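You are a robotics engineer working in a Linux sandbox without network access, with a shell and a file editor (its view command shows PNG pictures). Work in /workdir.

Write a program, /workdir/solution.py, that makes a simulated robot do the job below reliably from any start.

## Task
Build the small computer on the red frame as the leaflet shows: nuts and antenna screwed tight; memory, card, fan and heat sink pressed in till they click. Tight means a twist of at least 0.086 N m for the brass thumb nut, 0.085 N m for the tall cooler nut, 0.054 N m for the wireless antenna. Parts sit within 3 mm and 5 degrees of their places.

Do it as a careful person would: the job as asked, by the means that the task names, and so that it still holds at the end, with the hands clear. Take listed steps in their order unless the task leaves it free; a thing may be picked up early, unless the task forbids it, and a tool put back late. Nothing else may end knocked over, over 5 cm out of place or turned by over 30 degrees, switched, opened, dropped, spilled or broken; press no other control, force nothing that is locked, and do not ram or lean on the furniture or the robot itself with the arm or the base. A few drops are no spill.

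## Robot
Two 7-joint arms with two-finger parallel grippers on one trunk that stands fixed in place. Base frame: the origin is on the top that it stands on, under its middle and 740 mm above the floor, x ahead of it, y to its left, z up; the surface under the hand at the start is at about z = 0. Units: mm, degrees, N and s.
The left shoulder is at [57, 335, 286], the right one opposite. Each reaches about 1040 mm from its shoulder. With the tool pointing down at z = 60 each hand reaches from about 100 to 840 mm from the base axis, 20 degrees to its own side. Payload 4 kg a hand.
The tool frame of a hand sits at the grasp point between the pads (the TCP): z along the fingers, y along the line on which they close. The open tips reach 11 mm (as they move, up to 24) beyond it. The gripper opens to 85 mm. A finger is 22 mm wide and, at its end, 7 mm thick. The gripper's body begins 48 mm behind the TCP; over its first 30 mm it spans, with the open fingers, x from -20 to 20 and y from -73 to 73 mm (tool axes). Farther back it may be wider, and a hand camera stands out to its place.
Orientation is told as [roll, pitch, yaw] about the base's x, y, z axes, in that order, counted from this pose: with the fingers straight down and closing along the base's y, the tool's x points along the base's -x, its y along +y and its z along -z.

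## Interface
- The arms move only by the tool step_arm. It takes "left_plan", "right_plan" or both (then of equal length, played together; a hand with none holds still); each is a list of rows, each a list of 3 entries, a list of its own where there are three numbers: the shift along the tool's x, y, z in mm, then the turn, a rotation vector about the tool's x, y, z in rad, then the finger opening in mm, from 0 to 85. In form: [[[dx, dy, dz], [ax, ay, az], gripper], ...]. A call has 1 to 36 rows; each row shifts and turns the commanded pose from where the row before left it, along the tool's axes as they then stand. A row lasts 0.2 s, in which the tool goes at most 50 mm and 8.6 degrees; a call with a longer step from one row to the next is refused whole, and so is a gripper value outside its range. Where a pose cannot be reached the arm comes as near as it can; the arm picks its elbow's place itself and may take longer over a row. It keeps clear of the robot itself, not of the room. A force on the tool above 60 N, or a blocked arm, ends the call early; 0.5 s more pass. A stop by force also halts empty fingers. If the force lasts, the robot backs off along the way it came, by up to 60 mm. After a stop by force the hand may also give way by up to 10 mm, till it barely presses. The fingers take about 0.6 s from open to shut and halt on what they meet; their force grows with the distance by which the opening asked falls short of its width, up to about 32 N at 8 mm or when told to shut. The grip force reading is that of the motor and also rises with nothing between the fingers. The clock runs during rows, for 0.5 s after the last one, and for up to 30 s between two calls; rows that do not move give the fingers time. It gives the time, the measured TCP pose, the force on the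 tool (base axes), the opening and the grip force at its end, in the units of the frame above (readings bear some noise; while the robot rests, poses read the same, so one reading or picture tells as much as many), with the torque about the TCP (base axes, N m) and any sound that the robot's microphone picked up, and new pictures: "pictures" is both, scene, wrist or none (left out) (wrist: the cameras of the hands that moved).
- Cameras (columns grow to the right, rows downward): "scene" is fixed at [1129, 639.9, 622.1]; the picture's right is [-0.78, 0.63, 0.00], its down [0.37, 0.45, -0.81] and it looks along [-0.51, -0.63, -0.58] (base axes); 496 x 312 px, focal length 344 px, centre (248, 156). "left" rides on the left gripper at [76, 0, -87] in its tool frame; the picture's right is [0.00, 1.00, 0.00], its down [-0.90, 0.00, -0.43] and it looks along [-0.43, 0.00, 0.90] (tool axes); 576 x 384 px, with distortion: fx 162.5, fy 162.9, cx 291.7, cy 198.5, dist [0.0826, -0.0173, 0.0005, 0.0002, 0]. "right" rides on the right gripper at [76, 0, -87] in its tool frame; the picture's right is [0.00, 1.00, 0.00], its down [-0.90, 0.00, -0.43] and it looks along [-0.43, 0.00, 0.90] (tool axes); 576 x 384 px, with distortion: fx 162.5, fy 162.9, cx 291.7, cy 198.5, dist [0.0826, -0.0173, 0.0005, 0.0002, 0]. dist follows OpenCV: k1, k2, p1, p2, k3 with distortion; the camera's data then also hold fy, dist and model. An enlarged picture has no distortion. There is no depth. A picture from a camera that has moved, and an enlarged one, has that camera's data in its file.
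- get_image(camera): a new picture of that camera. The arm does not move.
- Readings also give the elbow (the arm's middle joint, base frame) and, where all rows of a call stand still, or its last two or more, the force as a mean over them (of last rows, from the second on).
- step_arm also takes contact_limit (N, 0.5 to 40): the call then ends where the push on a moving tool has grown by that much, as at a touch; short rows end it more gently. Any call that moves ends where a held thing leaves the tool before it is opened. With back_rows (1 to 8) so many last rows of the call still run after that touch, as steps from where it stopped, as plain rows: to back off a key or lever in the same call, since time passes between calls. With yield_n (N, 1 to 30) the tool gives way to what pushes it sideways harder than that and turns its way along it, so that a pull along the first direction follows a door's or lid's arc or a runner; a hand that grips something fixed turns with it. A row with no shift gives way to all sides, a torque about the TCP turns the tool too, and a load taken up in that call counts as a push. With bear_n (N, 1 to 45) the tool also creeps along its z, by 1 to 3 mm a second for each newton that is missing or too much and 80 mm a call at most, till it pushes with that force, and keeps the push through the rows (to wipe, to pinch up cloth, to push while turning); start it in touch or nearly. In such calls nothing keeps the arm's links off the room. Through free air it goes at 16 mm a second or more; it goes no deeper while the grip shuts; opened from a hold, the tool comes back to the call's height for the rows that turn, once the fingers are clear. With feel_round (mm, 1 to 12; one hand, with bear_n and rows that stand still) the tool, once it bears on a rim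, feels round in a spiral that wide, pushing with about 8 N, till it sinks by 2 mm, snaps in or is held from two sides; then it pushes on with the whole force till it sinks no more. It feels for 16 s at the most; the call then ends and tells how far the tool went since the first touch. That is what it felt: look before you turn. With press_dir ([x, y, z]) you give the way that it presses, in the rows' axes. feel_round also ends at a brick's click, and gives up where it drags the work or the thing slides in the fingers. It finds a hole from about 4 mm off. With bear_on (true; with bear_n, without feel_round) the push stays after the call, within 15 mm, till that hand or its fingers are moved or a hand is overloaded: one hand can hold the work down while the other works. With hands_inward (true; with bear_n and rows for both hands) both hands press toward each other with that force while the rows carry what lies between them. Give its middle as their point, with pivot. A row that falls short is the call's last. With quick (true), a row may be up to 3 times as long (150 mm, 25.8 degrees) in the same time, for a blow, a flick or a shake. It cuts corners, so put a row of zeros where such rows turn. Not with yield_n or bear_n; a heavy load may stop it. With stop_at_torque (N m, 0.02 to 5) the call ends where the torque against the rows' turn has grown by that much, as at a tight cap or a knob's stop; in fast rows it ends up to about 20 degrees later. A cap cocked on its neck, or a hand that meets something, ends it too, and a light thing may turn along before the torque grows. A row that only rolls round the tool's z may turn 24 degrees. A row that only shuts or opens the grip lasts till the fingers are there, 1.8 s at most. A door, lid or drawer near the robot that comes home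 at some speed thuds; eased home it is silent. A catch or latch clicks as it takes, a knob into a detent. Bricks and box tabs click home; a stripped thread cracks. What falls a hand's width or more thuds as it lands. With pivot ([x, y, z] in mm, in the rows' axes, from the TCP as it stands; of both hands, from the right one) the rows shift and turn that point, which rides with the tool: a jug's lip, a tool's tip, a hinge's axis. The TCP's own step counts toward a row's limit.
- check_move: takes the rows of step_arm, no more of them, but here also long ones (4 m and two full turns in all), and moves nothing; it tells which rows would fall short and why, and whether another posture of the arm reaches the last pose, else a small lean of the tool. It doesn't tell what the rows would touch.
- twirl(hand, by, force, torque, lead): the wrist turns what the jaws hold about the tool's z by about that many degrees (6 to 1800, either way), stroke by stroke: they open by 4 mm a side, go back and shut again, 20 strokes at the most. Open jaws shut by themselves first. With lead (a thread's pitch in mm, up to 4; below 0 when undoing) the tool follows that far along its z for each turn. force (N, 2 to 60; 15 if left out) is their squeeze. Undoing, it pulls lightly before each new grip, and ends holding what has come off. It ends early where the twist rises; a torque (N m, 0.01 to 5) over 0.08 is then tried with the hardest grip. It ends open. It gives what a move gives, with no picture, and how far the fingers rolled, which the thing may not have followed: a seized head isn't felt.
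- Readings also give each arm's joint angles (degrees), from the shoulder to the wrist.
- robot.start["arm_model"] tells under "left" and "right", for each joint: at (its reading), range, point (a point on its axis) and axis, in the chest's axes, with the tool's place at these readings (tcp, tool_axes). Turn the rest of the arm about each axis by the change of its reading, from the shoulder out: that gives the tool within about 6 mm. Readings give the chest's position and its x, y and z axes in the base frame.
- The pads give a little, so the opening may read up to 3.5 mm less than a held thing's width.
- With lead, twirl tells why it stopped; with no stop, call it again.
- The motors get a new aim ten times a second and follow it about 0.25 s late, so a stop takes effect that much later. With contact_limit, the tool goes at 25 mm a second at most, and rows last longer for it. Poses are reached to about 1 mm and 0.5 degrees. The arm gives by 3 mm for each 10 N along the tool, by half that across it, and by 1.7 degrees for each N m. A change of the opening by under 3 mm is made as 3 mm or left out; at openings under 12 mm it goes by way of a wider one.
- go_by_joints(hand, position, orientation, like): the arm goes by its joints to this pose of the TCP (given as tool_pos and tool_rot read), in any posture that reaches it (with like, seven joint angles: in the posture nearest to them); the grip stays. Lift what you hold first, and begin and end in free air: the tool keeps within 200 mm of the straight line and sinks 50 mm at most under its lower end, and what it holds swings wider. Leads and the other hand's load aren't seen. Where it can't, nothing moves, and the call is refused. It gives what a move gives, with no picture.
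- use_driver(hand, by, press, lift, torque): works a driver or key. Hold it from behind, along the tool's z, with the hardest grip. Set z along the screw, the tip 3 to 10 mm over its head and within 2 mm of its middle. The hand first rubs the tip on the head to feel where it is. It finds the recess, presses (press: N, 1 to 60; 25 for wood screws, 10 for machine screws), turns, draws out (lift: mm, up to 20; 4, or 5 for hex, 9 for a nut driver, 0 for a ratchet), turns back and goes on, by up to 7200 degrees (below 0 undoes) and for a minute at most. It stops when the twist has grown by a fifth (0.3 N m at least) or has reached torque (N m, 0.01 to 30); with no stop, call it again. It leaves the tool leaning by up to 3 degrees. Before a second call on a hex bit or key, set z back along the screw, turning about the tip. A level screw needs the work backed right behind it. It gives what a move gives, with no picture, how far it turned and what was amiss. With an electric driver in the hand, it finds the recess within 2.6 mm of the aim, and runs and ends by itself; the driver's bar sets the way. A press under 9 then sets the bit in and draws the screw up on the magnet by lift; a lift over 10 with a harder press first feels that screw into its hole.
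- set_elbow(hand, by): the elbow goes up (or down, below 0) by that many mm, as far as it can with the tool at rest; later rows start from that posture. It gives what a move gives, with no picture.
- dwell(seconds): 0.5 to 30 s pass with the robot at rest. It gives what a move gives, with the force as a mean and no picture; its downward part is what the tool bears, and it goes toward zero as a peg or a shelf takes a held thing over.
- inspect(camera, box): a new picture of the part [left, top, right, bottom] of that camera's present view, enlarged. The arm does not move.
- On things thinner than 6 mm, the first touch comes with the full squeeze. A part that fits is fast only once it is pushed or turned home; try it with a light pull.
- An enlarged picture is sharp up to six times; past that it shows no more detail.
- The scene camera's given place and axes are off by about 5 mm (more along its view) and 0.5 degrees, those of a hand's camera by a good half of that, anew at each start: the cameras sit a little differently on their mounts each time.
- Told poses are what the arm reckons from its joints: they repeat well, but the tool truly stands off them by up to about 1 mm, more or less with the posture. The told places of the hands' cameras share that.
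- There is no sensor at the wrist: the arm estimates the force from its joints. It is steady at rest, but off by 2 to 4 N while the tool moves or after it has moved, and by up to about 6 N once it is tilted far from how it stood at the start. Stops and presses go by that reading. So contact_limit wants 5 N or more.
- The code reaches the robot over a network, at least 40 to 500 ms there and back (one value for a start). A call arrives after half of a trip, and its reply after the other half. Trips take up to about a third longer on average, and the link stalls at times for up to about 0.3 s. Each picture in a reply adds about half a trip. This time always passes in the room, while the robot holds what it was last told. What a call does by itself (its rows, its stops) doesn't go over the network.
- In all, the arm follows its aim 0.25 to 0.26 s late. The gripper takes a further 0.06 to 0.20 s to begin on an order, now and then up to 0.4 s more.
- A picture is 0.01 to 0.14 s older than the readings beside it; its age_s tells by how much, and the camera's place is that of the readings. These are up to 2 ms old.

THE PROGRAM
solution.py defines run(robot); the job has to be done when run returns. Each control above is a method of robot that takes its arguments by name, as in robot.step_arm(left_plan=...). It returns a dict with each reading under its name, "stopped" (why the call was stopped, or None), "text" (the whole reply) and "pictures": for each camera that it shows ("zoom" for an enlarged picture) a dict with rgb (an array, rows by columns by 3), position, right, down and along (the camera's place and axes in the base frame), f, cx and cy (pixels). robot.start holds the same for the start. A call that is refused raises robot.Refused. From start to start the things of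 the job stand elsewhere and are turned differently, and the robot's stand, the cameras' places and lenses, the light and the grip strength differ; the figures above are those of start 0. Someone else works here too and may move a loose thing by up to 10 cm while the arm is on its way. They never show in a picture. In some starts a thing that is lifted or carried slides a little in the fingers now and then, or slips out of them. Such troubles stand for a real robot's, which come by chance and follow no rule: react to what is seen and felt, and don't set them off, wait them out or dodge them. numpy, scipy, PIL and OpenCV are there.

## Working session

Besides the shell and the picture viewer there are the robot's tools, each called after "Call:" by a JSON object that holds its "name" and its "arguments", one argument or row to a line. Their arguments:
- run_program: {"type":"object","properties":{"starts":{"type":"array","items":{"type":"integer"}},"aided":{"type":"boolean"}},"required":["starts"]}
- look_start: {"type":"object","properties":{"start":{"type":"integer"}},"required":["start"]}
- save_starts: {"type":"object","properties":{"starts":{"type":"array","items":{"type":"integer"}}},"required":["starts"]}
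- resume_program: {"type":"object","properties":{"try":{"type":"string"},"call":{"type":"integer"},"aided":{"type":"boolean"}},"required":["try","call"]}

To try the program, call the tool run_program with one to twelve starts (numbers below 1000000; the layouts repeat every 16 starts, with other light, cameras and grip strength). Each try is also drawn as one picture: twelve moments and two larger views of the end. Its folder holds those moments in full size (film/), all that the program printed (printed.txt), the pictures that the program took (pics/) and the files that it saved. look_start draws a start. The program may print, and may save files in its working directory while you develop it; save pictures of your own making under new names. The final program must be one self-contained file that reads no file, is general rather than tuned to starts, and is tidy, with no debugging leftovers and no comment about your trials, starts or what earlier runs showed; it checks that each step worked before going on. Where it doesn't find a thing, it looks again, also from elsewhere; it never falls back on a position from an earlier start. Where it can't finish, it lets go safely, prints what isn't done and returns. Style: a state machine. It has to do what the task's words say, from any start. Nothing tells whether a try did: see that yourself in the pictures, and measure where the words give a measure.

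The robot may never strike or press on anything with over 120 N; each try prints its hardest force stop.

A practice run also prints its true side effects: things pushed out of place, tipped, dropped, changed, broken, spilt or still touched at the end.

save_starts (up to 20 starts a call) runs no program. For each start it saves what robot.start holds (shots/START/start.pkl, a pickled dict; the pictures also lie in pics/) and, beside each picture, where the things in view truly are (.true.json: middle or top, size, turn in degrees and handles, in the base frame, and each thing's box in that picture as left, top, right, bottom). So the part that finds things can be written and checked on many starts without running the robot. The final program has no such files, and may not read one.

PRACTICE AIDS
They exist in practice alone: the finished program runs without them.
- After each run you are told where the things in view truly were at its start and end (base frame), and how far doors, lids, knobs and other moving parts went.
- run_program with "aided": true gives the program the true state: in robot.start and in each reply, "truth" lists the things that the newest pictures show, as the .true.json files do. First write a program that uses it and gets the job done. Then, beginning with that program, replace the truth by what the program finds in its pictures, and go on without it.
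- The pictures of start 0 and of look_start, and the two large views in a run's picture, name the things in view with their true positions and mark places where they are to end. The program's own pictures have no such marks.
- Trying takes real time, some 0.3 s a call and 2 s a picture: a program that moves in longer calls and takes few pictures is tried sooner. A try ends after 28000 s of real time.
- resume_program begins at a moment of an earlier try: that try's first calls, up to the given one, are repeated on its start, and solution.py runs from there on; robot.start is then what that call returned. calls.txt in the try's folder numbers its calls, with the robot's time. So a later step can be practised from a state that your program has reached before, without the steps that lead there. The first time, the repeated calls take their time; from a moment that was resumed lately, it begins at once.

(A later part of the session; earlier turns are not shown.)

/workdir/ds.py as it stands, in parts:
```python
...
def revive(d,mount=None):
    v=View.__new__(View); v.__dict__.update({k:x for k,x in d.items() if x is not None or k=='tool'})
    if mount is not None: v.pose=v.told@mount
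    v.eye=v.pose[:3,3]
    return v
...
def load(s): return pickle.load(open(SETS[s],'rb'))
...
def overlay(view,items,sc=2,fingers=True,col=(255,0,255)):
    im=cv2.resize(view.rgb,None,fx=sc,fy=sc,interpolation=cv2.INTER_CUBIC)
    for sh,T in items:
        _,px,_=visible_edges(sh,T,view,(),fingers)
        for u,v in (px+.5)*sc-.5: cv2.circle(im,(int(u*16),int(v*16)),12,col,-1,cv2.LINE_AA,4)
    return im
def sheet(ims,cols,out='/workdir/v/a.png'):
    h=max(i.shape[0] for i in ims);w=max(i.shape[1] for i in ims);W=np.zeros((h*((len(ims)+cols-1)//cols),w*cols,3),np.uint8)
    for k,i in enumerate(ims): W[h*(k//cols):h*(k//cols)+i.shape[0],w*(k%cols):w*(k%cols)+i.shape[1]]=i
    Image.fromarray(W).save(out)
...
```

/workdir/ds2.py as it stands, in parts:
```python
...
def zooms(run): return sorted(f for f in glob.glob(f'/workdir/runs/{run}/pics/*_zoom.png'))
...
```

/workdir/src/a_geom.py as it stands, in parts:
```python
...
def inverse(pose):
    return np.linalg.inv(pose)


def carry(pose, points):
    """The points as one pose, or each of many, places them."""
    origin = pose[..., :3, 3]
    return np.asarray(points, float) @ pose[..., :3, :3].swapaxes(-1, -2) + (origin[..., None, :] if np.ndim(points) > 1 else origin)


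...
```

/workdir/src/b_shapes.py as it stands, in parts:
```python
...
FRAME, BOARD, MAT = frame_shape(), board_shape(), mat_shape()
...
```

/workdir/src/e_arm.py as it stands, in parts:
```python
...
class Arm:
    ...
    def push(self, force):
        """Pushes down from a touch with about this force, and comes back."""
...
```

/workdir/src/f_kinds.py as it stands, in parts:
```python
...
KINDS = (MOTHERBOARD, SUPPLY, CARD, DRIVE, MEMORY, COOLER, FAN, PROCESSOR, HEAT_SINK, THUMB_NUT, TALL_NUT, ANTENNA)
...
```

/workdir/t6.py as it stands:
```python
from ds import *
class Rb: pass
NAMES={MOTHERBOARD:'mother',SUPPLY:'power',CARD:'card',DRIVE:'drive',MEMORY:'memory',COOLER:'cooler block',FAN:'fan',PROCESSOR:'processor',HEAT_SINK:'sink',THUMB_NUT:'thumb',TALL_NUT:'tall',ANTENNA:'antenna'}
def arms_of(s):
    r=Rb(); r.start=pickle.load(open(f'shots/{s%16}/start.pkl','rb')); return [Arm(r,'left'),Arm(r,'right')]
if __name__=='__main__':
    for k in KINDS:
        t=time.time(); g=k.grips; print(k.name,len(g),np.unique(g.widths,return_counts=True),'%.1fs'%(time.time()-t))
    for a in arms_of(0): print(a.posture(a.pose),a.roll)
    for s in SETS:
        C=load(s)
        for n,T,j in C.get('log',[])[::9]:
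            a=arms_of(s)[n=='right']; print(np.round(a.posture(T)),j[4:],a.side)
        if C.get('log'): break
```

```bash
cd /workdir && cat src/c_view.py src/d_tint.py; cat ds.py ds2.py
```

```text
# --------------------------------------------------------------------------
# Pictures, and fitting shapes to them.
# --------------------------------------------------------------------------

class View:
    """One picture with its camera; for a hand's camera also the hand's pose and opening."""

    def __init__(self, picture, mount=np.eye(4), tool=None, opening=85.0):
        self.rgb = picture['rgb']
        self.height, self.width = self.rgb.shape[:2]
        self.focal = np.array([picture['f'], picture.get('fy', picture['f'])])
        self.centre = np.array([picture['cx'], picture['cy']]) - 0.5
        self.bend = np.asarray(picture.get('dist', np.zeros(5)), float)
        self.told = axes_pose(picture['position'], picture['down'], picture['along'])
        self.pose = self.told @ mount
        self.tool, self.opening = tool, opening
        self.eye = self.pose[:3, 3]

    @cached_property
    def smooth(self):
        return smoothed(self.rgb)

    @cached_property
    def hsv(self):
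        return cv2.split(cv2.cvtColor(cv2.GaussianBlur(self.rgb, (0, 0), 0.8), cv2.COLOR_RGB2HSV_FULL))

    @cached_property
    def edges(self):
        return edge_map(smoothed(self.rgb))

    def project(self, points, pose=None):
        pose = self.pose if pose is None else pose
        x, y, z = pose[:3, :3].T.astype(points.dtype) @ points.reshape(-1, 3).T - (pose[:3, 3] @ pose[:3, :3]).astype(points.dtype)[:, None]
        flat = np.array([x, y]) / np.maximum(z, 1)
        if self.bend.any():
            square = np.minimum((flat ** 2).sum(0), 4)
            flat = flat * (1 + self.bend[0] * square + self.bend[1] * square ** 2)
        flat *= self.focal[:, None].astype(flat.dtype)
        flat += self.centre[:, None].astype(flat.dtype)
        return flat.T.reshape(*points.shape[:-1], 2)

    def on_level(self, pixels, z):
        """Where the lines of sight through these pixels meet the level z."""
        flat = bent = (np.asarray(pixels, float) - self.centre) / self.focal
        for _ in range(8 * self.bend.any()):
            square = np.minimum((flat ** 2).sum(-1, keepdims=True), 4.0)
            flat = bent / (1 + self.bend[0] * square + self.bend[1] * square ** 2)
        rays = np.concatenate([flat, np.ones_like(flat[..., :1])], -1) @ self.pose[:3, :3].T
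        return self.eye + rays * (z - self.eye[2]) / np.minimum(rays[..., 2:], -1e-3)

    def scale(self, point):
        """Pixels per mm at a point."""
        return self.focal[0] / max((point - self.eye) @ self.pose[:3, 2], 20.0)

    def holds(self, pixels, border=3):
        u, v = pixels[..., 0], pixels[..., 1]
        return (u > border) & (v > border) & (u < self.width - 1 - border) & (v < self.height - 1 - border)

    def frames(self, points, border=3):
        return self.holds(self.project(points), border)

    def sees(self, points, others=(), fingers=True):
        """Which points lie in the picture with neither the hand nor the other things in front."""
        clear = self.frames(points)
        if self.tool is not None and fingers:
            clear[clear] = ~piercing(self.tool, np.vstack(finger_solids(self.opening)), points[clear], self.eye, -0.8)
        for shape, pose in others:
            clear[clear] = ~piercing(pose, shape.solids, points[clear], self.eye, -0.3)
        return clear

    def soft_maps(self, tints, blur):
        """The maps of these colours, one under the other, and that of the edges, blurred by so many pixels and
        shrunk to suit; also the factor by which they are shrunk."""
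        shrink = 2 ** int(np.log2(max(blur / 1.1, 1)))

        def soft(image, sigma):
            small = cv2.resize(image, None, fx=1 / shrink, fy=1 / shrink, interpolation=cv2.INTER_AREA)
            return cv2.GaussianBlur(small, (0, 0), max(sigma / shrink, 0.3))

        return np.vstack([soft(tint_map(self.hsv, name), 0.6 * blur) for name in tints]), soft(self.edges, blur), shrink


def smoothed(rgb):
    return cv2.GaussianBlur(rgb.astype(np.float32), (0, 0), 0.8)


def sample(image, pixels):
    """Interpolated values of an image at pixels given in an array of any shape."""
    rows = np.ascontiguousarray(pixels, np.float32).reshape(len(pixels), -1, 2)
    values = [cv2.remap(image, part, None, cv2.INTER_LINEAR, borderMode=cv2.BORDER_REPLICATE)
              for part in np.array_split(rows, len(rows) // 30000 + 1)]
    return np.concatenate(values).reshape(*pixels.shape[:-1], *image.shape[2:])


def visible_edges(shape, pose, view, others=(), fingers=True):
    """The edge points in sight (in the shape's frame), their pixels and the edges' normals in the picture."""
    points, tangents = shape.edges(carry(inverse(pose), view.eye))
    placed = carry(pose, points)
    keep = view.sees(placed, others, fingers)
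    keep[keep] = ~piercing(pose, shape.solids, placed[keep], view.eye)
    pixels = view.project(placed[keep])
    along = unit(view.project(carry(pose, points[keep] + 0.1 * tangents[keep])) - pixels)
    return points[keep], pixels, along[:, ::-1] * (1, -1)


def edge_profiles(view, pixels, normals, reach):
    """The steps in colour along each normal, at every half pixel: their offsets, sizes and clearness."""
    offsets = np.arange(-np.ceil(reach) - 1.5, np.ceil(reach) + 1.6, 0.5)
    along = normals[:, ::-1] * (1, -1)
    spots = (pixels[:, None, None] + offsets[None, :, None, None] * normals[:, None, None]
             + np.array([-1.5, 0, 1.5])[None, None, :, None] * along[:, None, None])
    colours = sample(view.smooth, spots).mean(2)
    size = np.linalg.norm(colours[:, 2:] - colours[:, :-2], axis=2)
    return offsets[1:-1], size, np.tanh(size / (7 + 0.07 * colours[:, 1:-1].mean(2)))


def match_edges(view, pixels, normals, reach):
    """For each point, how far along its normal the likeliest edge lies, and how clear that edge is."""
    offsets, size, clear = edge_profiles(view, pixels, normals, reach)
    before, here, after = size[:, :-2], size[:, 1:-1], size[:, 2:]
    peak = (here >= before) & (here > after)
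    merit = peak * clear[:, 1:-1] * here ** 0.3 * np.exp(-(offsets[1:-1] / reach) ** 2)
    rows, best = np.arange(len(pixels)), merit.argmax(1)
    a, b, c = before[rows, best], here[rows, best], after[rows, best]
    fine = np.clip(0.25 * (a - c) / np.minimum(a - 2 * b + c, -1e-6), -0.5, 0.5)
    return offsets[1:-1][best] + fine, clear[:, 1:-1][rows, best] * peak[rows, best]


@dataclass
class Sighting:
    """A shape in a picture. place(x) gives the shape's pose and the camera's pose for the unknowns x."""
    shape: Shape
    view: View
    place: object
    others: tuple = ()
    fingers: bool = True


def adjust(sightings, sigma, reaches):
    """Moves the unknowns (prior: zero, give or take sigma) till the shapes' edges lie on the pictures' edges.

    Returns the unknowns and the share of the visible edges that found support.
    """
    sigma = np.asarray(sigma, float)
    x, support = np.zeros(len(sigma)), 0.0
    for reach in reaches:
        slopes, misses, weights, limits = [], [], [], []
        for item in sightings:
            pose, camera = item.place(x)
            seen_as = item.view.pose @ inverse(camera) @ pose
            points, pixels, normals = visible_edges(item.shape, seen_as, item.view, item.others, item.fingers)
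            if len(points) < 4:
                continue
            limit = max(1.5, reach * item.view.scale(carry(seen_as, points.mean(0))))
            miss, weight = match_edges(item.view, pixels, normals, limit)
            moved = [item.place(x + 0.01 * axis) for axis in np.eye(len(x))]
            slopes.append(np.column_stack([
                ((item.view.project(carry(p, points), c) - pixels) * normals).sum(1) / 0.01 for p, c in moved]))
            misses.append(miss)
            weights.append(weight ** 2)
            limits.append(np.full(len(miss), limit))
        if not misses:
            return x, 0.0
        slope, miss, weight, limit = (np.concatenate(v) for v in (slopes, misses, weights, limits))
        step = np.zeros(len(x))
        for _ in range(6):
            trust = 0.3 * weight / (1 + ((miss - slope @ step) / (0.4 * limit)) ** 2) ** 2
            step = np.linalg.solve(slope.T @ (slope * trust[:, None]) + np.diag(sigma ** -2),
                                   slope.T @ (trust * miss) - x / sigma ** 2)
        x = x + step
        support = np.mean((np.abs(miss - slope @ step) < 0.8 * limit) & (weight > 0.15))
    return x, support


def fit(shape, pose, views, sigma, others=(), reaches=(2.0, 1.4, 1.0, 0.7, 0.5, 0.4), axes=np.eye(4)):
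    """The pose near this one that suits the pictures best, and its share of supported edges; sigma counts along the axes."""
    local = inverse(axes) @ pose @ shift(shape.middle)

    def placed(x):
        return axes @ nudged(local, x) @ shift(-shape.middle)

    x, support = adjust([Sighting(shape, view, lambda x, view=view: (placed(x), view.pose), others) for view in views], sigma, reaches)
    return placed(x), support


# --------------------------------------------------------------------------
# Searching pictures for a shape, by its colours and its edges.
# --------------------------------------------------------------------------

# Each colour: its hue and the width round it, the ramp of its saturation and that of its brightness.
TINTS = {
    'red': (5, 9, (0.5, 0.62), (0.1, 0.2)),
    'mat': (202, 10, (0.2, 0.33), (0.15, 0.25)),
    'wood': (34, 6, (0.25, 0.38), (0.15, 0.25)),
    'green': (138, 32, (0.15, 0.35), (0.04, 0.1)),
    'brass': (39, 8, (0.6, 0.74), (0.1, 0.2)),
    'olive': (108, 62, (0.2, 0.33), (0.06, 0.12)),
    'orange': (22, 6, (0.5, 0.68), (0.35, 0.5)),
    'copper': (24, 22, (0.02, 0.15), (0.05, 0.15)),
    'purple': (270, 20, (0.25, 0.45), (0.08, 0.16)),
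    'teal': (180, 12, (0.6, 0.8), (0.08, 0.15)),
    'blue': (222, 12, (0.58, 0.75), (0.04, 0.1)),
    'pale': (0, 180, (0.33, 0.2), (0.25, 0.4)),
    'grey': (0, 180, (0.3, 0.18), (0.0, 0.05)),
    'steel': (25, 25, (0.5, 0.36), (0.6, 0.45)),
    'black': (0, 180, (-1, 0), (0.38, 0.2)),
    'glare': (58, 7, (0.06, 0.14), (0.9, 0.97)),
}
ALSO = {'brass': 'glare', 'olive': 'brass', 'steel': 'grey'}


def ramp(values, start, end):
    return np.clip((values - start) / (end - start), 0, 1)


@lru_cache(None)
def tint_tables(name):
    middle, width, saturations, values = TINTS[name]
    levels = np.arange(256) / 255
    tables = ramp(np.abs(wrapped(358.6 * levels - middle)), width + 6, width), ramp(levels, *saturations), ramp(levels, *values)
    return np.uint8(np.round(255 * np.array(tables)))


def tint_map(hsv, name):
    """A map, from 0 to 255, of how well each pixel shows this colour."""
    def both(a, b):
        return cv2.multiply(a, b, scale=1 / 255)

    if name == 'any':
        return np.full_like(hsv[0], 200)
    if name == 'ground':
        return cv2.max(both(tint_map(hsv, 'mat'), ~tint_map(hsv, 'blue')), both(tint_map(hsv, 'wood'), ~tint_map(hsv, 'brass')))
    hue, saturation, value = map(cv2.LUT, hsv, tint_tables(name))
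    tint = both(both(hue, saturation), value)
    return cv2.max(tint, tint_map(hsv, ALSO[name])) if name in ALSO else tint


def edge_map(rgb):
    """Thin edges as vectors: their length (up to 1000) tells how clear an edge is, their angle is twice that of its normal."""
    across, down = (cv2.Sobel(rgb, cv2.CV_32F, *order, scale=1 / 8) for order in ((1, 0), (0, 1)))
    total = np.ones((1, 3), np.float32)
    doubled = cv2.transform(across * across - down * down, total), cv2.transform(2 * across * down, total)
    square, angle = cv2.cartToPolar(*doubled)
    pixels, normals = np.dstack(np.indices(square.shape, np.float32)[::-1]), np.dstack([np.cos(angle / 2), np.sin(angle / 2)])
    crest = (square >= sample(square, pixels + normals)) & (square >= sample(square, pixels - normals))
    clear = 1000 * crest * np.tanh(square / (4 + 0.022 * cv2.transform(rgb, total)) ** 2) / (square + 1e-6)
    return np.dstack([clear * part for part in doubled]).astype(np.int16)


SIGHTS = unit([(np.cos(2.4 * k) * np.sqrt(1 - z * z), np.sin(2.4 * k) * np.sqrt(1 - z * z), z)
               for k, z in enumerate(np.linspace(-1, 1, 260))])
SAMPLES = 48


def spread(chosen, weights=None):
    """The numbers of SAMPLES items, evenly drawn from the chosen ones (from all, if none is chosen)."""
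    numbers = np.flatnonzero(chosen | ~chosen.any())
    total = np.cumsum(np.ones(len(numbers)) if weights is None else weights[numbers])
    return numbers[np.searchsorted(total, (np.arange(SAMPLES) + 0.5) / SAMPLES * total[-1])]


@lru_cache(None)
def aspect(shape, number):
    """What shows of a shape along one line of sight: spots and their colours, edge points and their
    directions, points of the outline and the ways out from them."""
    eye, here = shape.middle + (200 + shape.radius) * SIGHTS[number], np.eye(4)
    colours = np.array([shape.palette.index(name) for name in shape.tints])
    order = np.argsort(colours, kind='stable')
    spots, colours = shape.spots[order], colours[order]
    shown = ~piercing(here, shape.solids, spots, eye)
    # A small patch of its own colour tells more than its size alone would say.
    painted = spread(shown, (np.bincount(colours, shown)[colours] + 1) ** -0.5)
    points, tangents = (values[::1 + len(shape.points) // 400] for values in shape.edges(eye))
    shown = ~piercing(here, shape.solids, points, eye)
    rims, ways = np.vstack([points, points]), unit(np.cross(np.vstack([tangents, -tangents]), SIGHTS[number]))
    outside = np.tile(shown, 2)
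    for out in (1.5, 4):
        outside[outside] = ~piercing(here, shape.solids, eye + 3 * (rims + out * ways - eye)[outside], eye)
    edge, rim = spread(shown), spread(outside)
    return np.float32([spots[painted], points[edge], tangents[edge], rims[rim], ways[rim]]), colours[painted]


def nearness(view, others, over):
    """A map of how far from the camera the hand or one of the other things is, where one shows and stands over that level."""
    depth = np.full((view.height, view.width), 10000, np.int16)
    corners = [carry(pose, shape.corners) for shape, pose in others]
    corners += [carry(view.tool, box_corners(box)) for box in np.vstack(finger_solids(view.opening))] if view.tool is not None else []
    boxes = np.vstack([np.zeros((0, 3)), *corners]).reshape(-1, 8, 3)
    boxes = boxes[(boxes[..., 2].max(1) > over) & (((boxes - view.eye) @ view.pose[:3, 2]).min(1) > 5)]
    distances, pixels = np.linalg.norm(boxes.mean(1) - view.eye, axis=1), view.project(boxes).round().astype(np.int32)
    for box in np.argsort(-distances):
        cv2.fillConvexPoly(depth, cv2.convexHull(np.ascontiguousarray(pixels[box])), int(distances[box]))
    return depth


class Likeness:
    """Scores many poses of a shape at once, from 0 to 1, by how well its colours and edges show in the views.

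    Other things hide it if they stand over the given level, unless they are that far behind it.
    """

    def __init__(self, shape, views, others=(), behind=1e3, over=-1.0, ground='ground'):
        self.shape, self.views, self.behind = shape, views, behind
        self.tints = shape.palette + (ground,)
        self.depths = [nearness(view, others, over) for view in views]
        self.maps = {}

    def soft_maps(self, view, blur):
        blur = 0.7 * 1.5 ** max(round(np.log(blur / 0.7) / np.log(1.5)), 0)
        if self.maps.get(view, (None,))[0] != blur:
            self.maps[view] = blur, *view.soft_maps(self.tints, blur)
        return self.maps[view]

    def chosen(self, middles, most):
        """For each view, the numbers of the places for which it is among the best."""
        faults = []
        for view, depth in zip(self.views, self.depths):
            pixels, distances = view.project(middles), np.linalg.norm(middles - view.eye, axis=1)
            inset = np.minimum(pixels, (view.width, view.height) - pixels).min(1) * distances / view.focal[0] / self.shape.radius
            hidden = sample(depth, pixels) < distances + self.behind
            faults.append(np.where(inset > -0.9, distances + 150 * np.clip(0.8 - inset, 0, 2) + 150 * hidden, np.inf))
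        worst = np.sort(faults, axis=0)[:most][-1]
        return [np.flatnonzero(np.isfinite(fault) & (fault <= worst)) for fault in faults]

    def __call__(self, poses, blur, stride=1, most=5):
        if len(poses) > 1500 * stride:
            return np.concatenate([self(part, blur, stride, most) for part in np.array_split(poses, len(poses) // (1200 * stride) + 1)])
        shape, tints = self.shape, len(self.shape.palette)
        sums, counts = np.zeros((2, tints + 2, len(poses)))
        middles = poses[:, :3, :3] @ shape.middle + poses[:, :3, 3]
        for view, depth, inside in zip(self.views, self.depths, self.chosen(middles, most)):
            if not len(inside):
                continue
            axes, origins = np.float32(poses[inside, :3, :3].transpose(0, 2, 1)), np.float32(poses[inside, None, :3, 3])
            sights = np.einsum('nij,nj->ni', axes, view.eye - middles[inside])
            numbers, rows = np.unique(np.float32(sights).dot(SIGHTS.T.astype(np.float32)).argmax(1), return_inverse=True)
            places, colours = (np.array(column) for column in zip(*(aspect(shape, number) for number in numbers)))
            spots, points, tangents, rims, ways = places[..., ::stride, :].swapaxes(0, 1)
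            places = np.hstack([spots, rims + (1.5 + blur) * ways, points, points + tangents])[rows] @ axes + origins
            pixels = view.project(places).reshape(len(inside), 4, -1, 2).swapaxes(0, 1)
            shown = view.holds(pixels[:3]) & (np.stack([sample(depth, part) for part in pixels[:3]])
                                              > np.linalg.norm(sights, axis=1)[:, None] + self.behind)
            width, tint_maps, edges, shrink = self.soft_maps(view, blur * view.focal[0] / np.linalg.norm(sights, axis=1).mean())
            u, v = np.moveaxis(pixels[3] - pixels[2], -1, 0)
            pixels = (pixels[:3] + 0.5) / shrink - 0.5
            found, colours = sample(edges, pixels[2]), colours[rows, ::stride]
            along = (found[..., 0] * (v * v - u * u) - found[..., 1] * (2 * u * v)) / (u * u + v * v + 1e-9)
            pixels[0, ..., 1] += len(edges) * colours
            pixels[1, ..., 1] += len(edges) * tints
            painted = sample(tint_maps, pixels[0]) / np.float32(255)
            terms = [(painted, shown[0] & (colours == k)) for k in range(tints)]
            terms += [(sample(tint_maps, pixels[1]) / np.float32(255), shown[1]), (np.clip(along * (width / 400), 0, 1), shown[2])]
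            for k, (values, valid) in enumerate(terms):
                sums[k, inside] += np.einsum('ij,ij->i', values, valid) * stride
                counts[k, inside] += np.count_nonzero(valid, axis=1) * stride
        logs = np.log(0.08 + 0.92 * (sums + 0.3) / (counts + 1))
        colour = ((logs * counts)[:tints].sum(0) - 12) / (counts[:tints].sum(0) + 6)
        self.terms = np.exp([colour, logs[-2], logs[-1]]).T
        return np.exp(0.45 * colour + 0.25 * logs[-2] + 0.3 * logs[-1]) * (1 - 0.5 * np.exp(-counts[-1] / 20))


def jolted(poses, steps, middle):
    """Each pose turned about the thing's middle and shifted by its step."""
    out = poses.copy()
    out[:, :3, :3] = Rotation.from_rotvec(steps[:, 3:], degrees=True).as_matrix() @ poses[:, :3, :3]
    out[:, :3, 3] += steps[:, :3] + (poses[:, :3, :3] - out[:, :3, :3]) @ middle
    return out


def climb(likeness, poses, sigma, blurs, cost=None, tries=80):
    """Improves each pose by trying ever smaller jolts; returns the poses and their scores, the best first."""
    chance, shape = np.random.default_rng(0), likeness.shape
    for blur in blurs:
        steps = chance.normal(size=(len(poses), tries, 6)) * sigma * blur / blurs[0]
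        steps *= chance.uniform(0.2, 1, (len(poses), tries, 1)) * (chance.random(steps.shape) < 0.7)
        steps[:, 0] = 0
        trials = jolted(np.repeat(poses, tries, 0), steps.reshape(-1, 6), shape.middle)
        scores = (likeness(trials, blur) - (cost(trials) if cost else 0)).reshape(len(poses), tries)
        poses, scores = trials[scores.argmax(1) + tries * np.arange(len(poses))], scores.max(1)
    order = np.argsort(-scores)
    return poses[order], scores[order]


def distinct(poses, scores, shape, distance, places=6, each=4):
    """The best poses that are unlike each other: a few at each of a few places."""
    order = np.argsort(-scores)
    middles, axes, kept = (poses[:, :3, :3] @ shape.middle + poses[:, :3, 3])[order], poses[order, :3, :3], []
    free = np.ones(len(order), bool)
    while free.any() and len(kept) < places * each:
        first = free.argmax()
        kept.append(first)
        away = np.linalg.norm(middles - middles[first], axis=1)
        free &= (away > distance) | ((axes * axes[first]).sum((1, 2)) < 1 + 2 * np.cos(np.radians(25)))
        if (away[kept] < 2 * distance).sum() >= each:
            free &= away > 2 * distance
    return poses[order[kept]]


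def likely_places(likeness, grid, level, blur):
    """The points of the grid over which, at that level, most views show the shape's colours and not the ground."""
    shows, seen, tops = np.zeros(len(grid)), np.zeros(len(grid)), grid + level * Z
    for view, depth, inside in zip(likeness.views, likeness.depths, likeness.chosen(tops, 5)):
        if len(inside):
            pixels, distances = view.project(tops[inside]), np.linalg.norm(tops[inside] - view.eye, axis=1)
            clear = view.holds(pixels) & (sample(depth, pixels) > distances + likeness.behind)
            _, maps, edges, shrink = likeness.soft_maps(view, blur * view.focal[0] / distances.mean())
            maps = maps.reshape(-1, *edges.shape[:2]) / np.float32(255)
            ground = maps[-1] * (likeness.tints[-1] != 'any')
            shows[inside] += clear * sample(np.minimum(maps[:-1].sum(0), 1 - ground), (pixels + 0.5) / shrink - 0.5)
            seen[inside] += clear
    shares = shows / (seen + 0.5)
    return grid[np.argsort(-shares)[:min((shares > 0.3).sum(), 700)]]


def sweep_views(likeness, stances, region, levels, turns):
    """Likely poses of a thing that rests in one of these stances, on one of these levels, anywhere in the region."""
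    shape = likeness.shape
    pitch = float(np.clip(np.sqrt(shape.radius * np.ptp(shape.bounds, axis=0).min()) / 4.5, 2.5, 12))
    grid = np.stack(np.meshgrid(*(np.arange(low, high + pitch, pitch) for low, high in region), [0.0]), -1).reshape(-1, 3)
    poses = []
    for stance, level in itertools.product(stances, levels):
        rested = shape.rested(shift(-carry(stance, shape.middle)) @ stance, level)
        whole = 360 / turns if abs(stance[2, 2]) > 0.9 else 360
        yawed = [turn(Z, yaw) @ rested for yaw in np.arange(0, whole, min(np.degrees(1.4 * pitch / shape.radius), 24))]
        places = likely_places(likeness, grid, shape.heights(rested)[1], 0.6 * pitch)
        batch = np.tile(yawed, (len(places), 1, 1))
        batch[:, :3, 3] += np.repeat(places, len(yawed), 0)
        if len(batch):
            poses.append(batch[np.argsort(-likeness(batch, 0.6 * pitch, stride=4, most=3))[:600]])
    if not poses:
        return np.zeros((0, 4, 4)), np.zeros(0)
    poses = np.concatenate(poses)
    scores = likeness(poses, 0.5 * pitch)

    def afloat(trials):
        lowest = (trials[:, 2, :3] @ box_corners(shape.bounds).T).min(1) + trials[:, 2, 3]
        return 0.02 * (np.maximum(min(levels) - 5 - lowest, 0) + np.maximum(lowest - max(levels) - 4, 0))

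    spin, blurs = np.degrees(pitch / shape.radius), np.geomspace(0.5 * pitch, 0.7, 8)
    sigma = 0.7 * np.array([pitch, pitch, pitch, 1.5 * spin, 1.5 * spin, spin])
    poses, scores = climb(likeness, distinct(poses, scores, shape, 2 * pitch, 6, 3), sigma, blurs[:3], afloat, 50)
    return climb(likeness, distinct(poses, scores, shape, 2 * pitch, 4, 2), sigma * blurs[3] / blurs[0], blurs[3:], afloat, 60)
import glob,pickle,json,time,sys
for f in sorted(glob.glob('/workdir/src/*.py')): exec(compile(open(f).read(),f,'exec'))
from PIL import Image
np.set_printoptions(precision=2,suppress=True,linewidth=170)
def revive(d,mount=None):
    v=View.__new__(View); v.__dict__.update({k:x for k,x in d.items() if x is not None or k=='tool'})
    if mount is not None: v.pose=v.told@mount
    v.eye=v.pose[:3,3]
    return v
SETS={int(f.split('start')[1].split('/')[0]):f for f in sorted(glob.glob('/workdir/runs/*/C.pkl'))}
def load(s): return pickle.load(open(SETS[s],'rb'))
def truth(s):
    out={}
    for f in glob.glob(f'/workdir/shots/{s%16}/pics/*.true.json'):
        for t in json.load(open(f))['things']: out[(t['name'],tuple(t['centre']))]=t
    out.update(load(s)['truth']); return list(out.values())
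def overlay(view,items,sc=2,fingers=True,col=(255,0,255)):
    im=cv2.resize(view.rgb,None,fx=sc,fy=sc,interpolation=cv2.INTER_CUBIC)
    for sh,T in items:
        _,px,_=visible_edges(sh,T,view,(),fingers)
        for u,v in (px+.5)*sc-.5: cv2.circle(im,(int(u*16),int(v*16)),12,col,-1,cv2.LINE_AA,4)
    return im
def sheet(ims,cols,out='/workdir/v/a.png'):
    h=max(i.shape[0] for i in ims);w=max(i.shape[1] for i in ims);W=np.zeros((h*((len(ims)+cols-1)//cols),w*cols,3),np.uint8)
    for k,i in enumerate(ims): W[h*(k//cols):h*(k//cols)+i.shape[0],w*(k%cols):w*(k%cols)+i.shape[1]]=i
    Image.fromarray(W).save(out)
def G(T): return gap(np.eye(4),T)
def joint_measure(build,par,free,groups,sigT,reaches=(1.5,1.2,1,.8,.6,.5,.4,.4),fingers=True,sigp=1.5,quiet=False):
    """groups: list of (T,[views]) or (T,[views],others); shared shape parameters"""
    par=dict(par); Ts=[g[0] for g in groups]; n=len(free); N=n+6*len(groups)
    sig=np.array([sigp]*n+list(sigT)*len(groups),float); acc=np.zeros(N)
    for reach in reaches:
        sh=build(par); alt=[build({**par,k:par[k]+1e-3}) for k in free]; J=[];M=[];W=[];L=[]
        for gi,g in enumerate(groups):
            T=Ts[gi]
            for v in g[1]:
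                eye=carry(inverse(T),v.eye); P,Tn=sh.edges(eye); pl=carry(T,P)
                keep=v.sees(pl,g[2] if len(g)>2 else (),fingers)&~piercing(T,sh.solids,pl,v.eye)
                if keep.sum()<4: continue
                px=v.project(pl[keep]); al=unit(v.project(carry(T,P[keep]+.1*Tn[keep]))-px); nn=al[:,::-1]*(1,-1)
                lim=max(1.5,reach*v.scale(pl[keep].mean(0))); m,w=match_edges(v,px,nn,lim)
                j=np.zeros((keep.sum(),N))
                for a in range(6): j[:,n+6*gi+a]=((v.project(carry(nudged(T,np.eye(6)[a]*1e-3),P[keep]))-px)*nn).sum(1)/1e-3
                for a,s in enumerate(alt):
                    Q=s.edges(eye)[0]
                    if len(Q)==len(P): j[:,a]=((v.project(carry(T,Q[keep]))-px)*nn).sum(1)/1e-3
                J.append(j);M.append(m);W.append(w**2);L.append(np.full(len(m),lim))
        J,M,W,L=map(np.concatenate,(J,M,W,L)); st=np.zeros(N); pr=acc.copy(); pr[:n]=0
        for _ in range(6):
            tr=.3*W/(1+((M-J@st)/(.4*L))**2)**2
            st=np.linalg.solve(J.T@(J*tr[:,None])+np.diag(sig**-2),J.T@(tr*M)-pr/sig**2)
        acc+=st
        for k,d in zip(free,st): par[k]+=d
        Ts=[nudged(T,st[n+6*i:n+6*i+6]) for i,T in enumerate(Ts)]
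    if not quiet: print('support %.2f'%np.mean((abs(M)<.8*L)&(W>.15)),{k:round(float(par[k]),2) for k in free})
    return par,Ts
from mock import *
import resource,os
def rss(): return round(resource.getrusage(0).ru_maxrss/1e3)
def pic(f):
    d=json.load(open(f[:-4]+'.json')); d['rgb']=np.array(Image.open(f).convert('RGB')); return d
def zooms(run): return sorted(f for f in glob.glob(f'/workdir/runs/{run}/pics/*_zoom.png'))
FULL=[17,18,19,20,22,24,28,30,31]
def survey_set(s,run='016'):
    """bench with frame, scout, 30 views"""
    m=Mock(s); m.start['pictures']={n:pic(f'/workdir/runs/{run}_start{s}/pics/000_{n}.png') for n in('left','right','scene')}
    b=Bench(); c=Crew(m,b); sc=Scout(m,c,b); fs=zooms(f'{run}_start{s}'); cache=f'/workdir/v/cal{s}.pkl'; views=[]
    cal=pickle.load(open(cache,'rb')) if os.path.exists(cache) else {}
    if not cal: sc.find_frame(); fr=b.frame.pose
    for k,a in enumerate(c.arms):
        if a.name not in cal:
            vs=[a.view_of(pic(f)) for f in fs[20*k:20*k+5]]; cal[a.name]=calibrate(fr,vs[:4],vs[4]); fr=cal[a.name][1]
        a.mount_error=cal[a.name][0]; b.frame=Thing(FRAME,cal[a.name][1]); views+=[a.view_of(pic(f)) for f in fs[20*k+5:20*k+20]]
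    pickle.dump(cal,open(cache,'wb')); return b,sc,views
from t6 import NAMES
def shot_truth(s):
    out={}
    for f in glob.glob(f'/workdir/shots/{s%16}/pics/*.true.json'):
        for t in json.load(open(f))['things']: out[(t['name'],tuple(t['centre']))]=t
    return list(out.values())
def terr(tr,kind,pose):
    m=carry(pose,kind.shape.middle); ts=[t for t in tr if NAMES[kind] in t['name']]
    return min([np.linalg.norm(m-t['centre']) for t in ts] or [-1])
```

```bash
cd /workdir && cat > dr.py <<'E'
from ds2 import *
def records(run):
    out=[]; f=open(f'/workdir/runs/{run}/D.pkl','rb')
    while True:
        try: out.append(pickle.load(f))
        except Exception: break
    for r in out: r['run']=run
    return out
_z={}
def views_of(r):
    z=_z.setdefault(r['run'],zooms(r['run']))
    return [revive(dict(d,rgb=np.array(Image.open(z[d['n']]).convert('RGB')))) for d in r['views']]
KIND={k.name:k for k in KINDS}
def find(run,n,f=None):
    return next(r for r in records(run) if any(v['n']==n for v in r['views']) and (f is None and r['f']!='align' or r['f']==f))
E
cat > t21.py <<'E'
from dr import *
ims=[]
for a in sys.argv[1:]:
    s,n=map(int,a.split(':')[:2]); f=(a.split(':')+[None])[2]; r=find(f'017_start{s}',n,f); v=next(v for v in views_of(r) if v.n==n)
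    if r['f']=='align': items=[(FRAME,r['out'])]
    else: items=[(KIND[r['kind']].shape, v.tool@r['out'] if r['f']=='follow' else r['out'])]
    im=overlay(v,items,1); cv2.putText(im,a+' '+r['f'],(4,14),0,.5,(255,255,0),1); ims.append(im)
sheet(ims,3)
E
OMP_NUM_THREADS=1 python3 t21.py 35:51 35:52 35:60 35:66 35:90 35:100 41:98 41:99 45:53; python3 -c "
from PIL import Image; print(Image.open('/workdir/v/a.png').size)"
```

```text
(1728, 1152)
```

View /workdir/v/a.png

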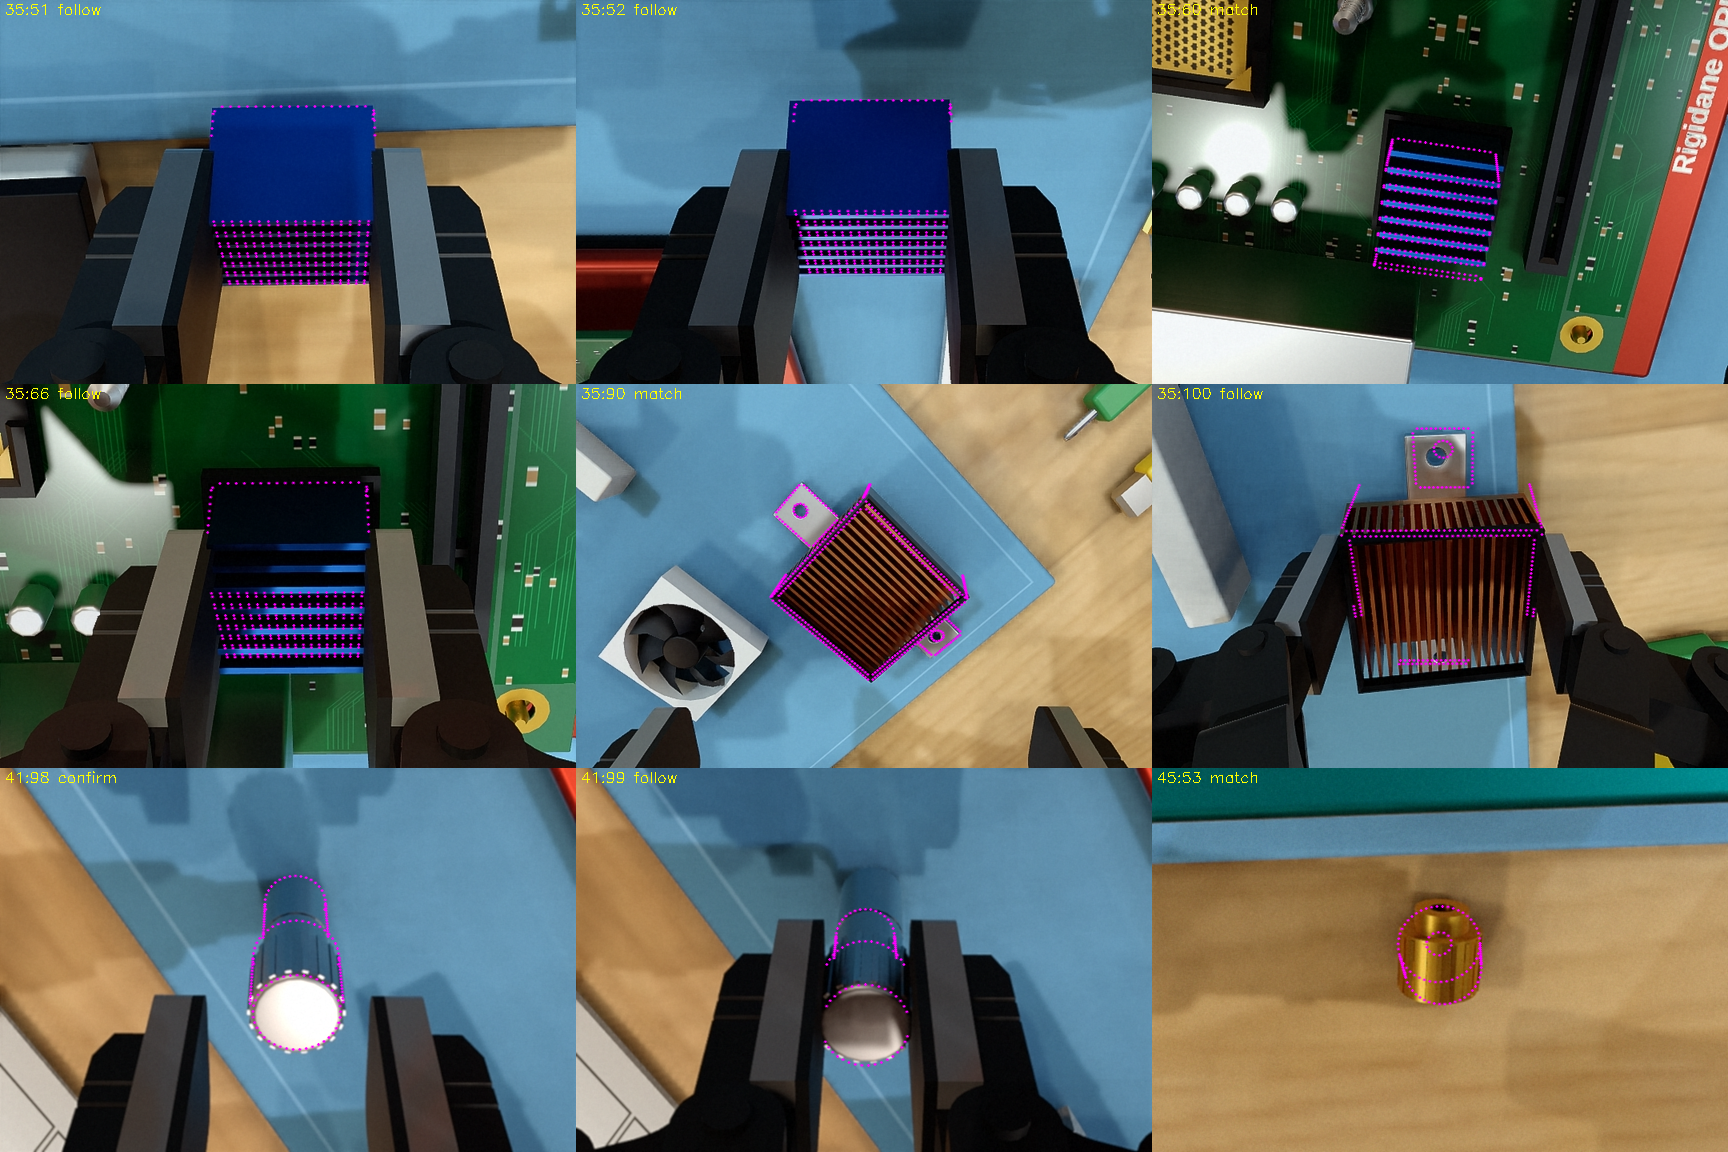

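```bash
cd /workdir && cat > t22.py <<'E'
from dr import *
from t6 import NAMES
import glob,os
for d in sorted(glob.glob('runs/%s_start*'%sys.argv[1])):
    run=os.path.basename(d); prev=None; line=''
    for r in records(run):
        if r['f']!='follow':
            if r['f']=='confirm': prev=None
            continue
        k=KIND[r['kind']]; tool=r['views'][0]['tool']; ts=[t for t in r['truth'] if NAMES[k] in t['name']]
        if not ts: continue
        m=carry(tool@r['pose'],k.shape.middle); t=min(ts,key=lambda t:np.linalg.norm(m-t['centre']))
        c=carry(inverse(tool),np.array(t['centre'],float))
        if prev is not None and np.linalg.norm(c-prev)>1.6: print(run,k.name,'pic',r['views'][0]['n'],'true move in tool',(c-prev).round(1),'gravity in tool',(-tool[2,:3]).round(2),'tilt',t['tilt'])
        prev=c
print(t)
E
OMP_NUM_THREADS=1 python3 t22.py 017
```

```text
017_start34 antenna pic 121 true move in tool [-0.2  0.1  1.7] gravity in tool [-0.42  0.    0.91] tilt 15
017_start35 processor pic 81 true move in tool [ 0.3  1.9 -0.3] gravity in tool [0.09 0.   1.  ] tilt 0
017_start44 graphics card pic 118 true move in tool [ 0.7  1.8 -0.4] gravity in tool [-0.43 -0.    0.9 ] tilt 10
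017_start45 motherboard pic 48 true move in tool [-0.7 -0.1  5.6] gravity in tool [ 0.01 -0.    1.  ] tilt 0
{'name': 'mini motherboard', 'centre': [685.0, -66.0, 61.0], 'size': [170.0, 170.0, 39.0], 'yaw': 90.0, 'tilt': 0, 'foot_top_z': [41.0, 80.0]}
```

```bash
cd /workdir && cat src/h_find.py; python3 lg.py 017_start45 60 82 q | grep "FOLLOW\|HEIGHT"
```

```text
# --------------------------------------------------------------------------
# Finding the frame, the mat and the leaflet, and where the hands' cameras truly sit.
# --------------------------------------------------------------------------

def likeliest(likeness, poses, sigma, blur):
    """The best pose that can be reached from the best of these, and its score."""
    poses = np.array(poses)
    poses = distinct(poses, likeness(poses, blur, stride=2), likeness.shape, 2 * blur, 2, 2)
    poses, scores = climb(likeness, poses, np.array(sigma, float), np.geomspace(blur, 1.5, 7))
    return poses[0], scores[0]


def scattered(pose, shape, xs, ys, yaws, zs=(0,)):
    """The pose, shifted by all of these and turned about the shape's middle."""
    steps = np.array(list(itertools.product(xs, ys, zs, (0,), (0,), yaws)), float)
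    return list(jolted(np.tile(pose, (len(steps), 1, 1)), steps, shape.middle))


def spot_frame(views):
    """The frame's rough pose from wide pictures, or None."""
    poses, near = [], range(-45, 46, 15)
    for view in views:
        _, _, stats, middles = cv2.connectedComponentsWithStats((tint_map(view.hsv, 'red') > 128).astype(np.uint8))
        for point, pixels in zip(view.on_level(middles[1:], PLATE_TOP), stats[1:, cv2.CC_STAT_AREA]):
            if 12000 < pixels / view.scale(point) ** 2 < 90000:
                poses += scattered(shift((point - FRAME.middle) * (1, 1, 0)), FRAME, near, near, range(0, 360, 10))
    if not poses:
        return None
    pose, score = likeliest(Likeness(FRAME, views), poses, (10, 10, 0, 0, 0, 4), 10)
    return pose if score > 0.3 else None


def calibrate(frame, views, pad_view):
    """Fits a camera's mounting to the frame, seen from several sides, and to the finger pads.

    Returns the mounting's error, the frame's pose and the share of supported edges.
    """
    near = range(-20, 21, 10)
    frame = likeliest(Likeness(FRAME, views[:1]), scattered(frame, FRAME, near, near, (-4, 0, 4, 176, 180, 184), near), (5, 5, 5, 0, 0, 2), 6)[0]
    frame = fit(FRAME, frame, views[:1], (9, 9, 9, 0.5, 0.5, 3), reaches=(6, 5, 4, 3, 2, 1.5))[0]
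    closer = frame[2, 3] / -views[0].told[2, 2]
    frame = shift(closer * views[0].told[:3, 2]) @ frame
    frame = shift(*frame[:2, 3], 0) @ turn(Z, heading(frame[:3, 0]))
    error, support = shift(0, 0, closer), 0.0
    for pad_views, height, reaches in (((), 0.1, (7, 6, 5, 4, 3, 2, 1.5, 1)), ((pad_view,), 1.0, (1.5, 1.2, 1, 0.7, 0.5, 0.4))):
        sightings = [Sighting(FRAME, view, lambda x, view=view: (nudged(frame, x[6:]), view.told @ nudged(error, x)))
                     for view in views]
        sightings += [Sighting(pads_shape(view.opening), view, lambda x, view=view: (view.tool, view.told @ nudged(error, x)),
                               fingers=False) for view in pad_views]
        x, support = adjust(sightings, (3, 3, 3, 0.4, 0.4, 0.4, 5, 5, height, 0.1, 0.1, 1), reaches)
        error, frame = nudged(error, x), nudged(frame, x[6:])
    return error, frame, support


def ground_maps(pose, views, pitch):
    """A grid on the table round the pose, with maps of how well the views show mat at its points, and wood."""
    grid = carry(pose, np.stack(np.broadcast_arrays(*np.ogrid[-320:321:pitch, -640:641:pitch], MAT_TOP / 2), -1))
    shown, seen = np.zeros((2, *grid.shape[:2])), 0.1
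    for view in views:
        pixels = view.project(grid)
        weight = view.holds(pixels) * (view.eye[2] / np.linalg.norm(grid - view.eye, axis=-1)) ** 6
        shown += [weight * sample(tint_map(view.hsv, name), pixels) / 255 for name in ('mat', 'wood')]
        seen += weight
    return grid, shown / seen


def find_mat(frame, views):
    """The pose of the mat that the frame stands on, and the share of it that shows."""
    found, cells = [], tuple(np.ptp(MAT.bounds, axis=0)[1::-1].astype(int) // 8)
    for yaw in range(-12, 13, 2):
        pose = shift(carry(frame, FRAME.middle * (1, 1, 0))) @ turn(Z, heading(frame[:3, 0]) + yaw)
        grid, (mat, wood) = ground_maps(pose, views, 8)
        shares = cv2.blur(mat - wood, cells, borderType=cv2.BORDER_CONSTANT)
        pose[:2, 3] = grid.reshape(-1, 3)[shares.argmax(), :2]
        found.append((shares.max(), pose))
    share, pose = max(found, key=lambda item: item[0])
    return fit(MAT, pose, views, (6, 6, 0.1, 0.02, 0.02, 1), reaches=(12, 9, 6, 4, 3, 2))[0], share


def find_clearings(mat, views):
    """Points on the bare mat and on the table on the robot's side of it, and how far the ground is bare round each."""
    grid, maps = ground_maps(mat, views, 4)
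    x, y, _ = np.moveaxis(carry(inverse(mat), grid), -1, 0)
    on_mat, before = ((np.abs(y) < MAT.bounds[1, 1]) & side for side in (np.abs(x) < MAT.bounds[1, 0], x < MAT.bounds[0, 0]))
    room = sum(4 * cv2.distanceTransform(np.uint8(where & (shows > 0.3)), cv2.DIST_L2, 5) for where, shows in zip((on_mat, before), maps))
    grid[..., 2] = MAT_TOP * on_mat
    chosen = ((room > 12) & (x > MAT.bounds[0, 0] - 90))[::3, ::3]
    return grid[::3, ::3][chosen], room[::3, ::3][chosen]


def find_leaflet(mat, views):
    """The pose of the leaflet, which stands between the mat and the robot, and its score."""
    poses = scattered(shift(mat[:3, 3]), LEAFLET_MARGIN, range(-400, -159, 12), range(-360, 361, 24), range(-20, 21, 5))
    return likeliest(Likeness(LEAFLET_MARGIN, views, ground='wood'), poses, (8, 20, 0, 0, 0, 3), 8)
 FOLLOW pic 47 slid 0.0 0.0 sp [1.6 0 -0 0.1 -0.1 -0.1] err [-3.9 -1.1] foot +0.6 yaw +0.0 tilt 0/0
```

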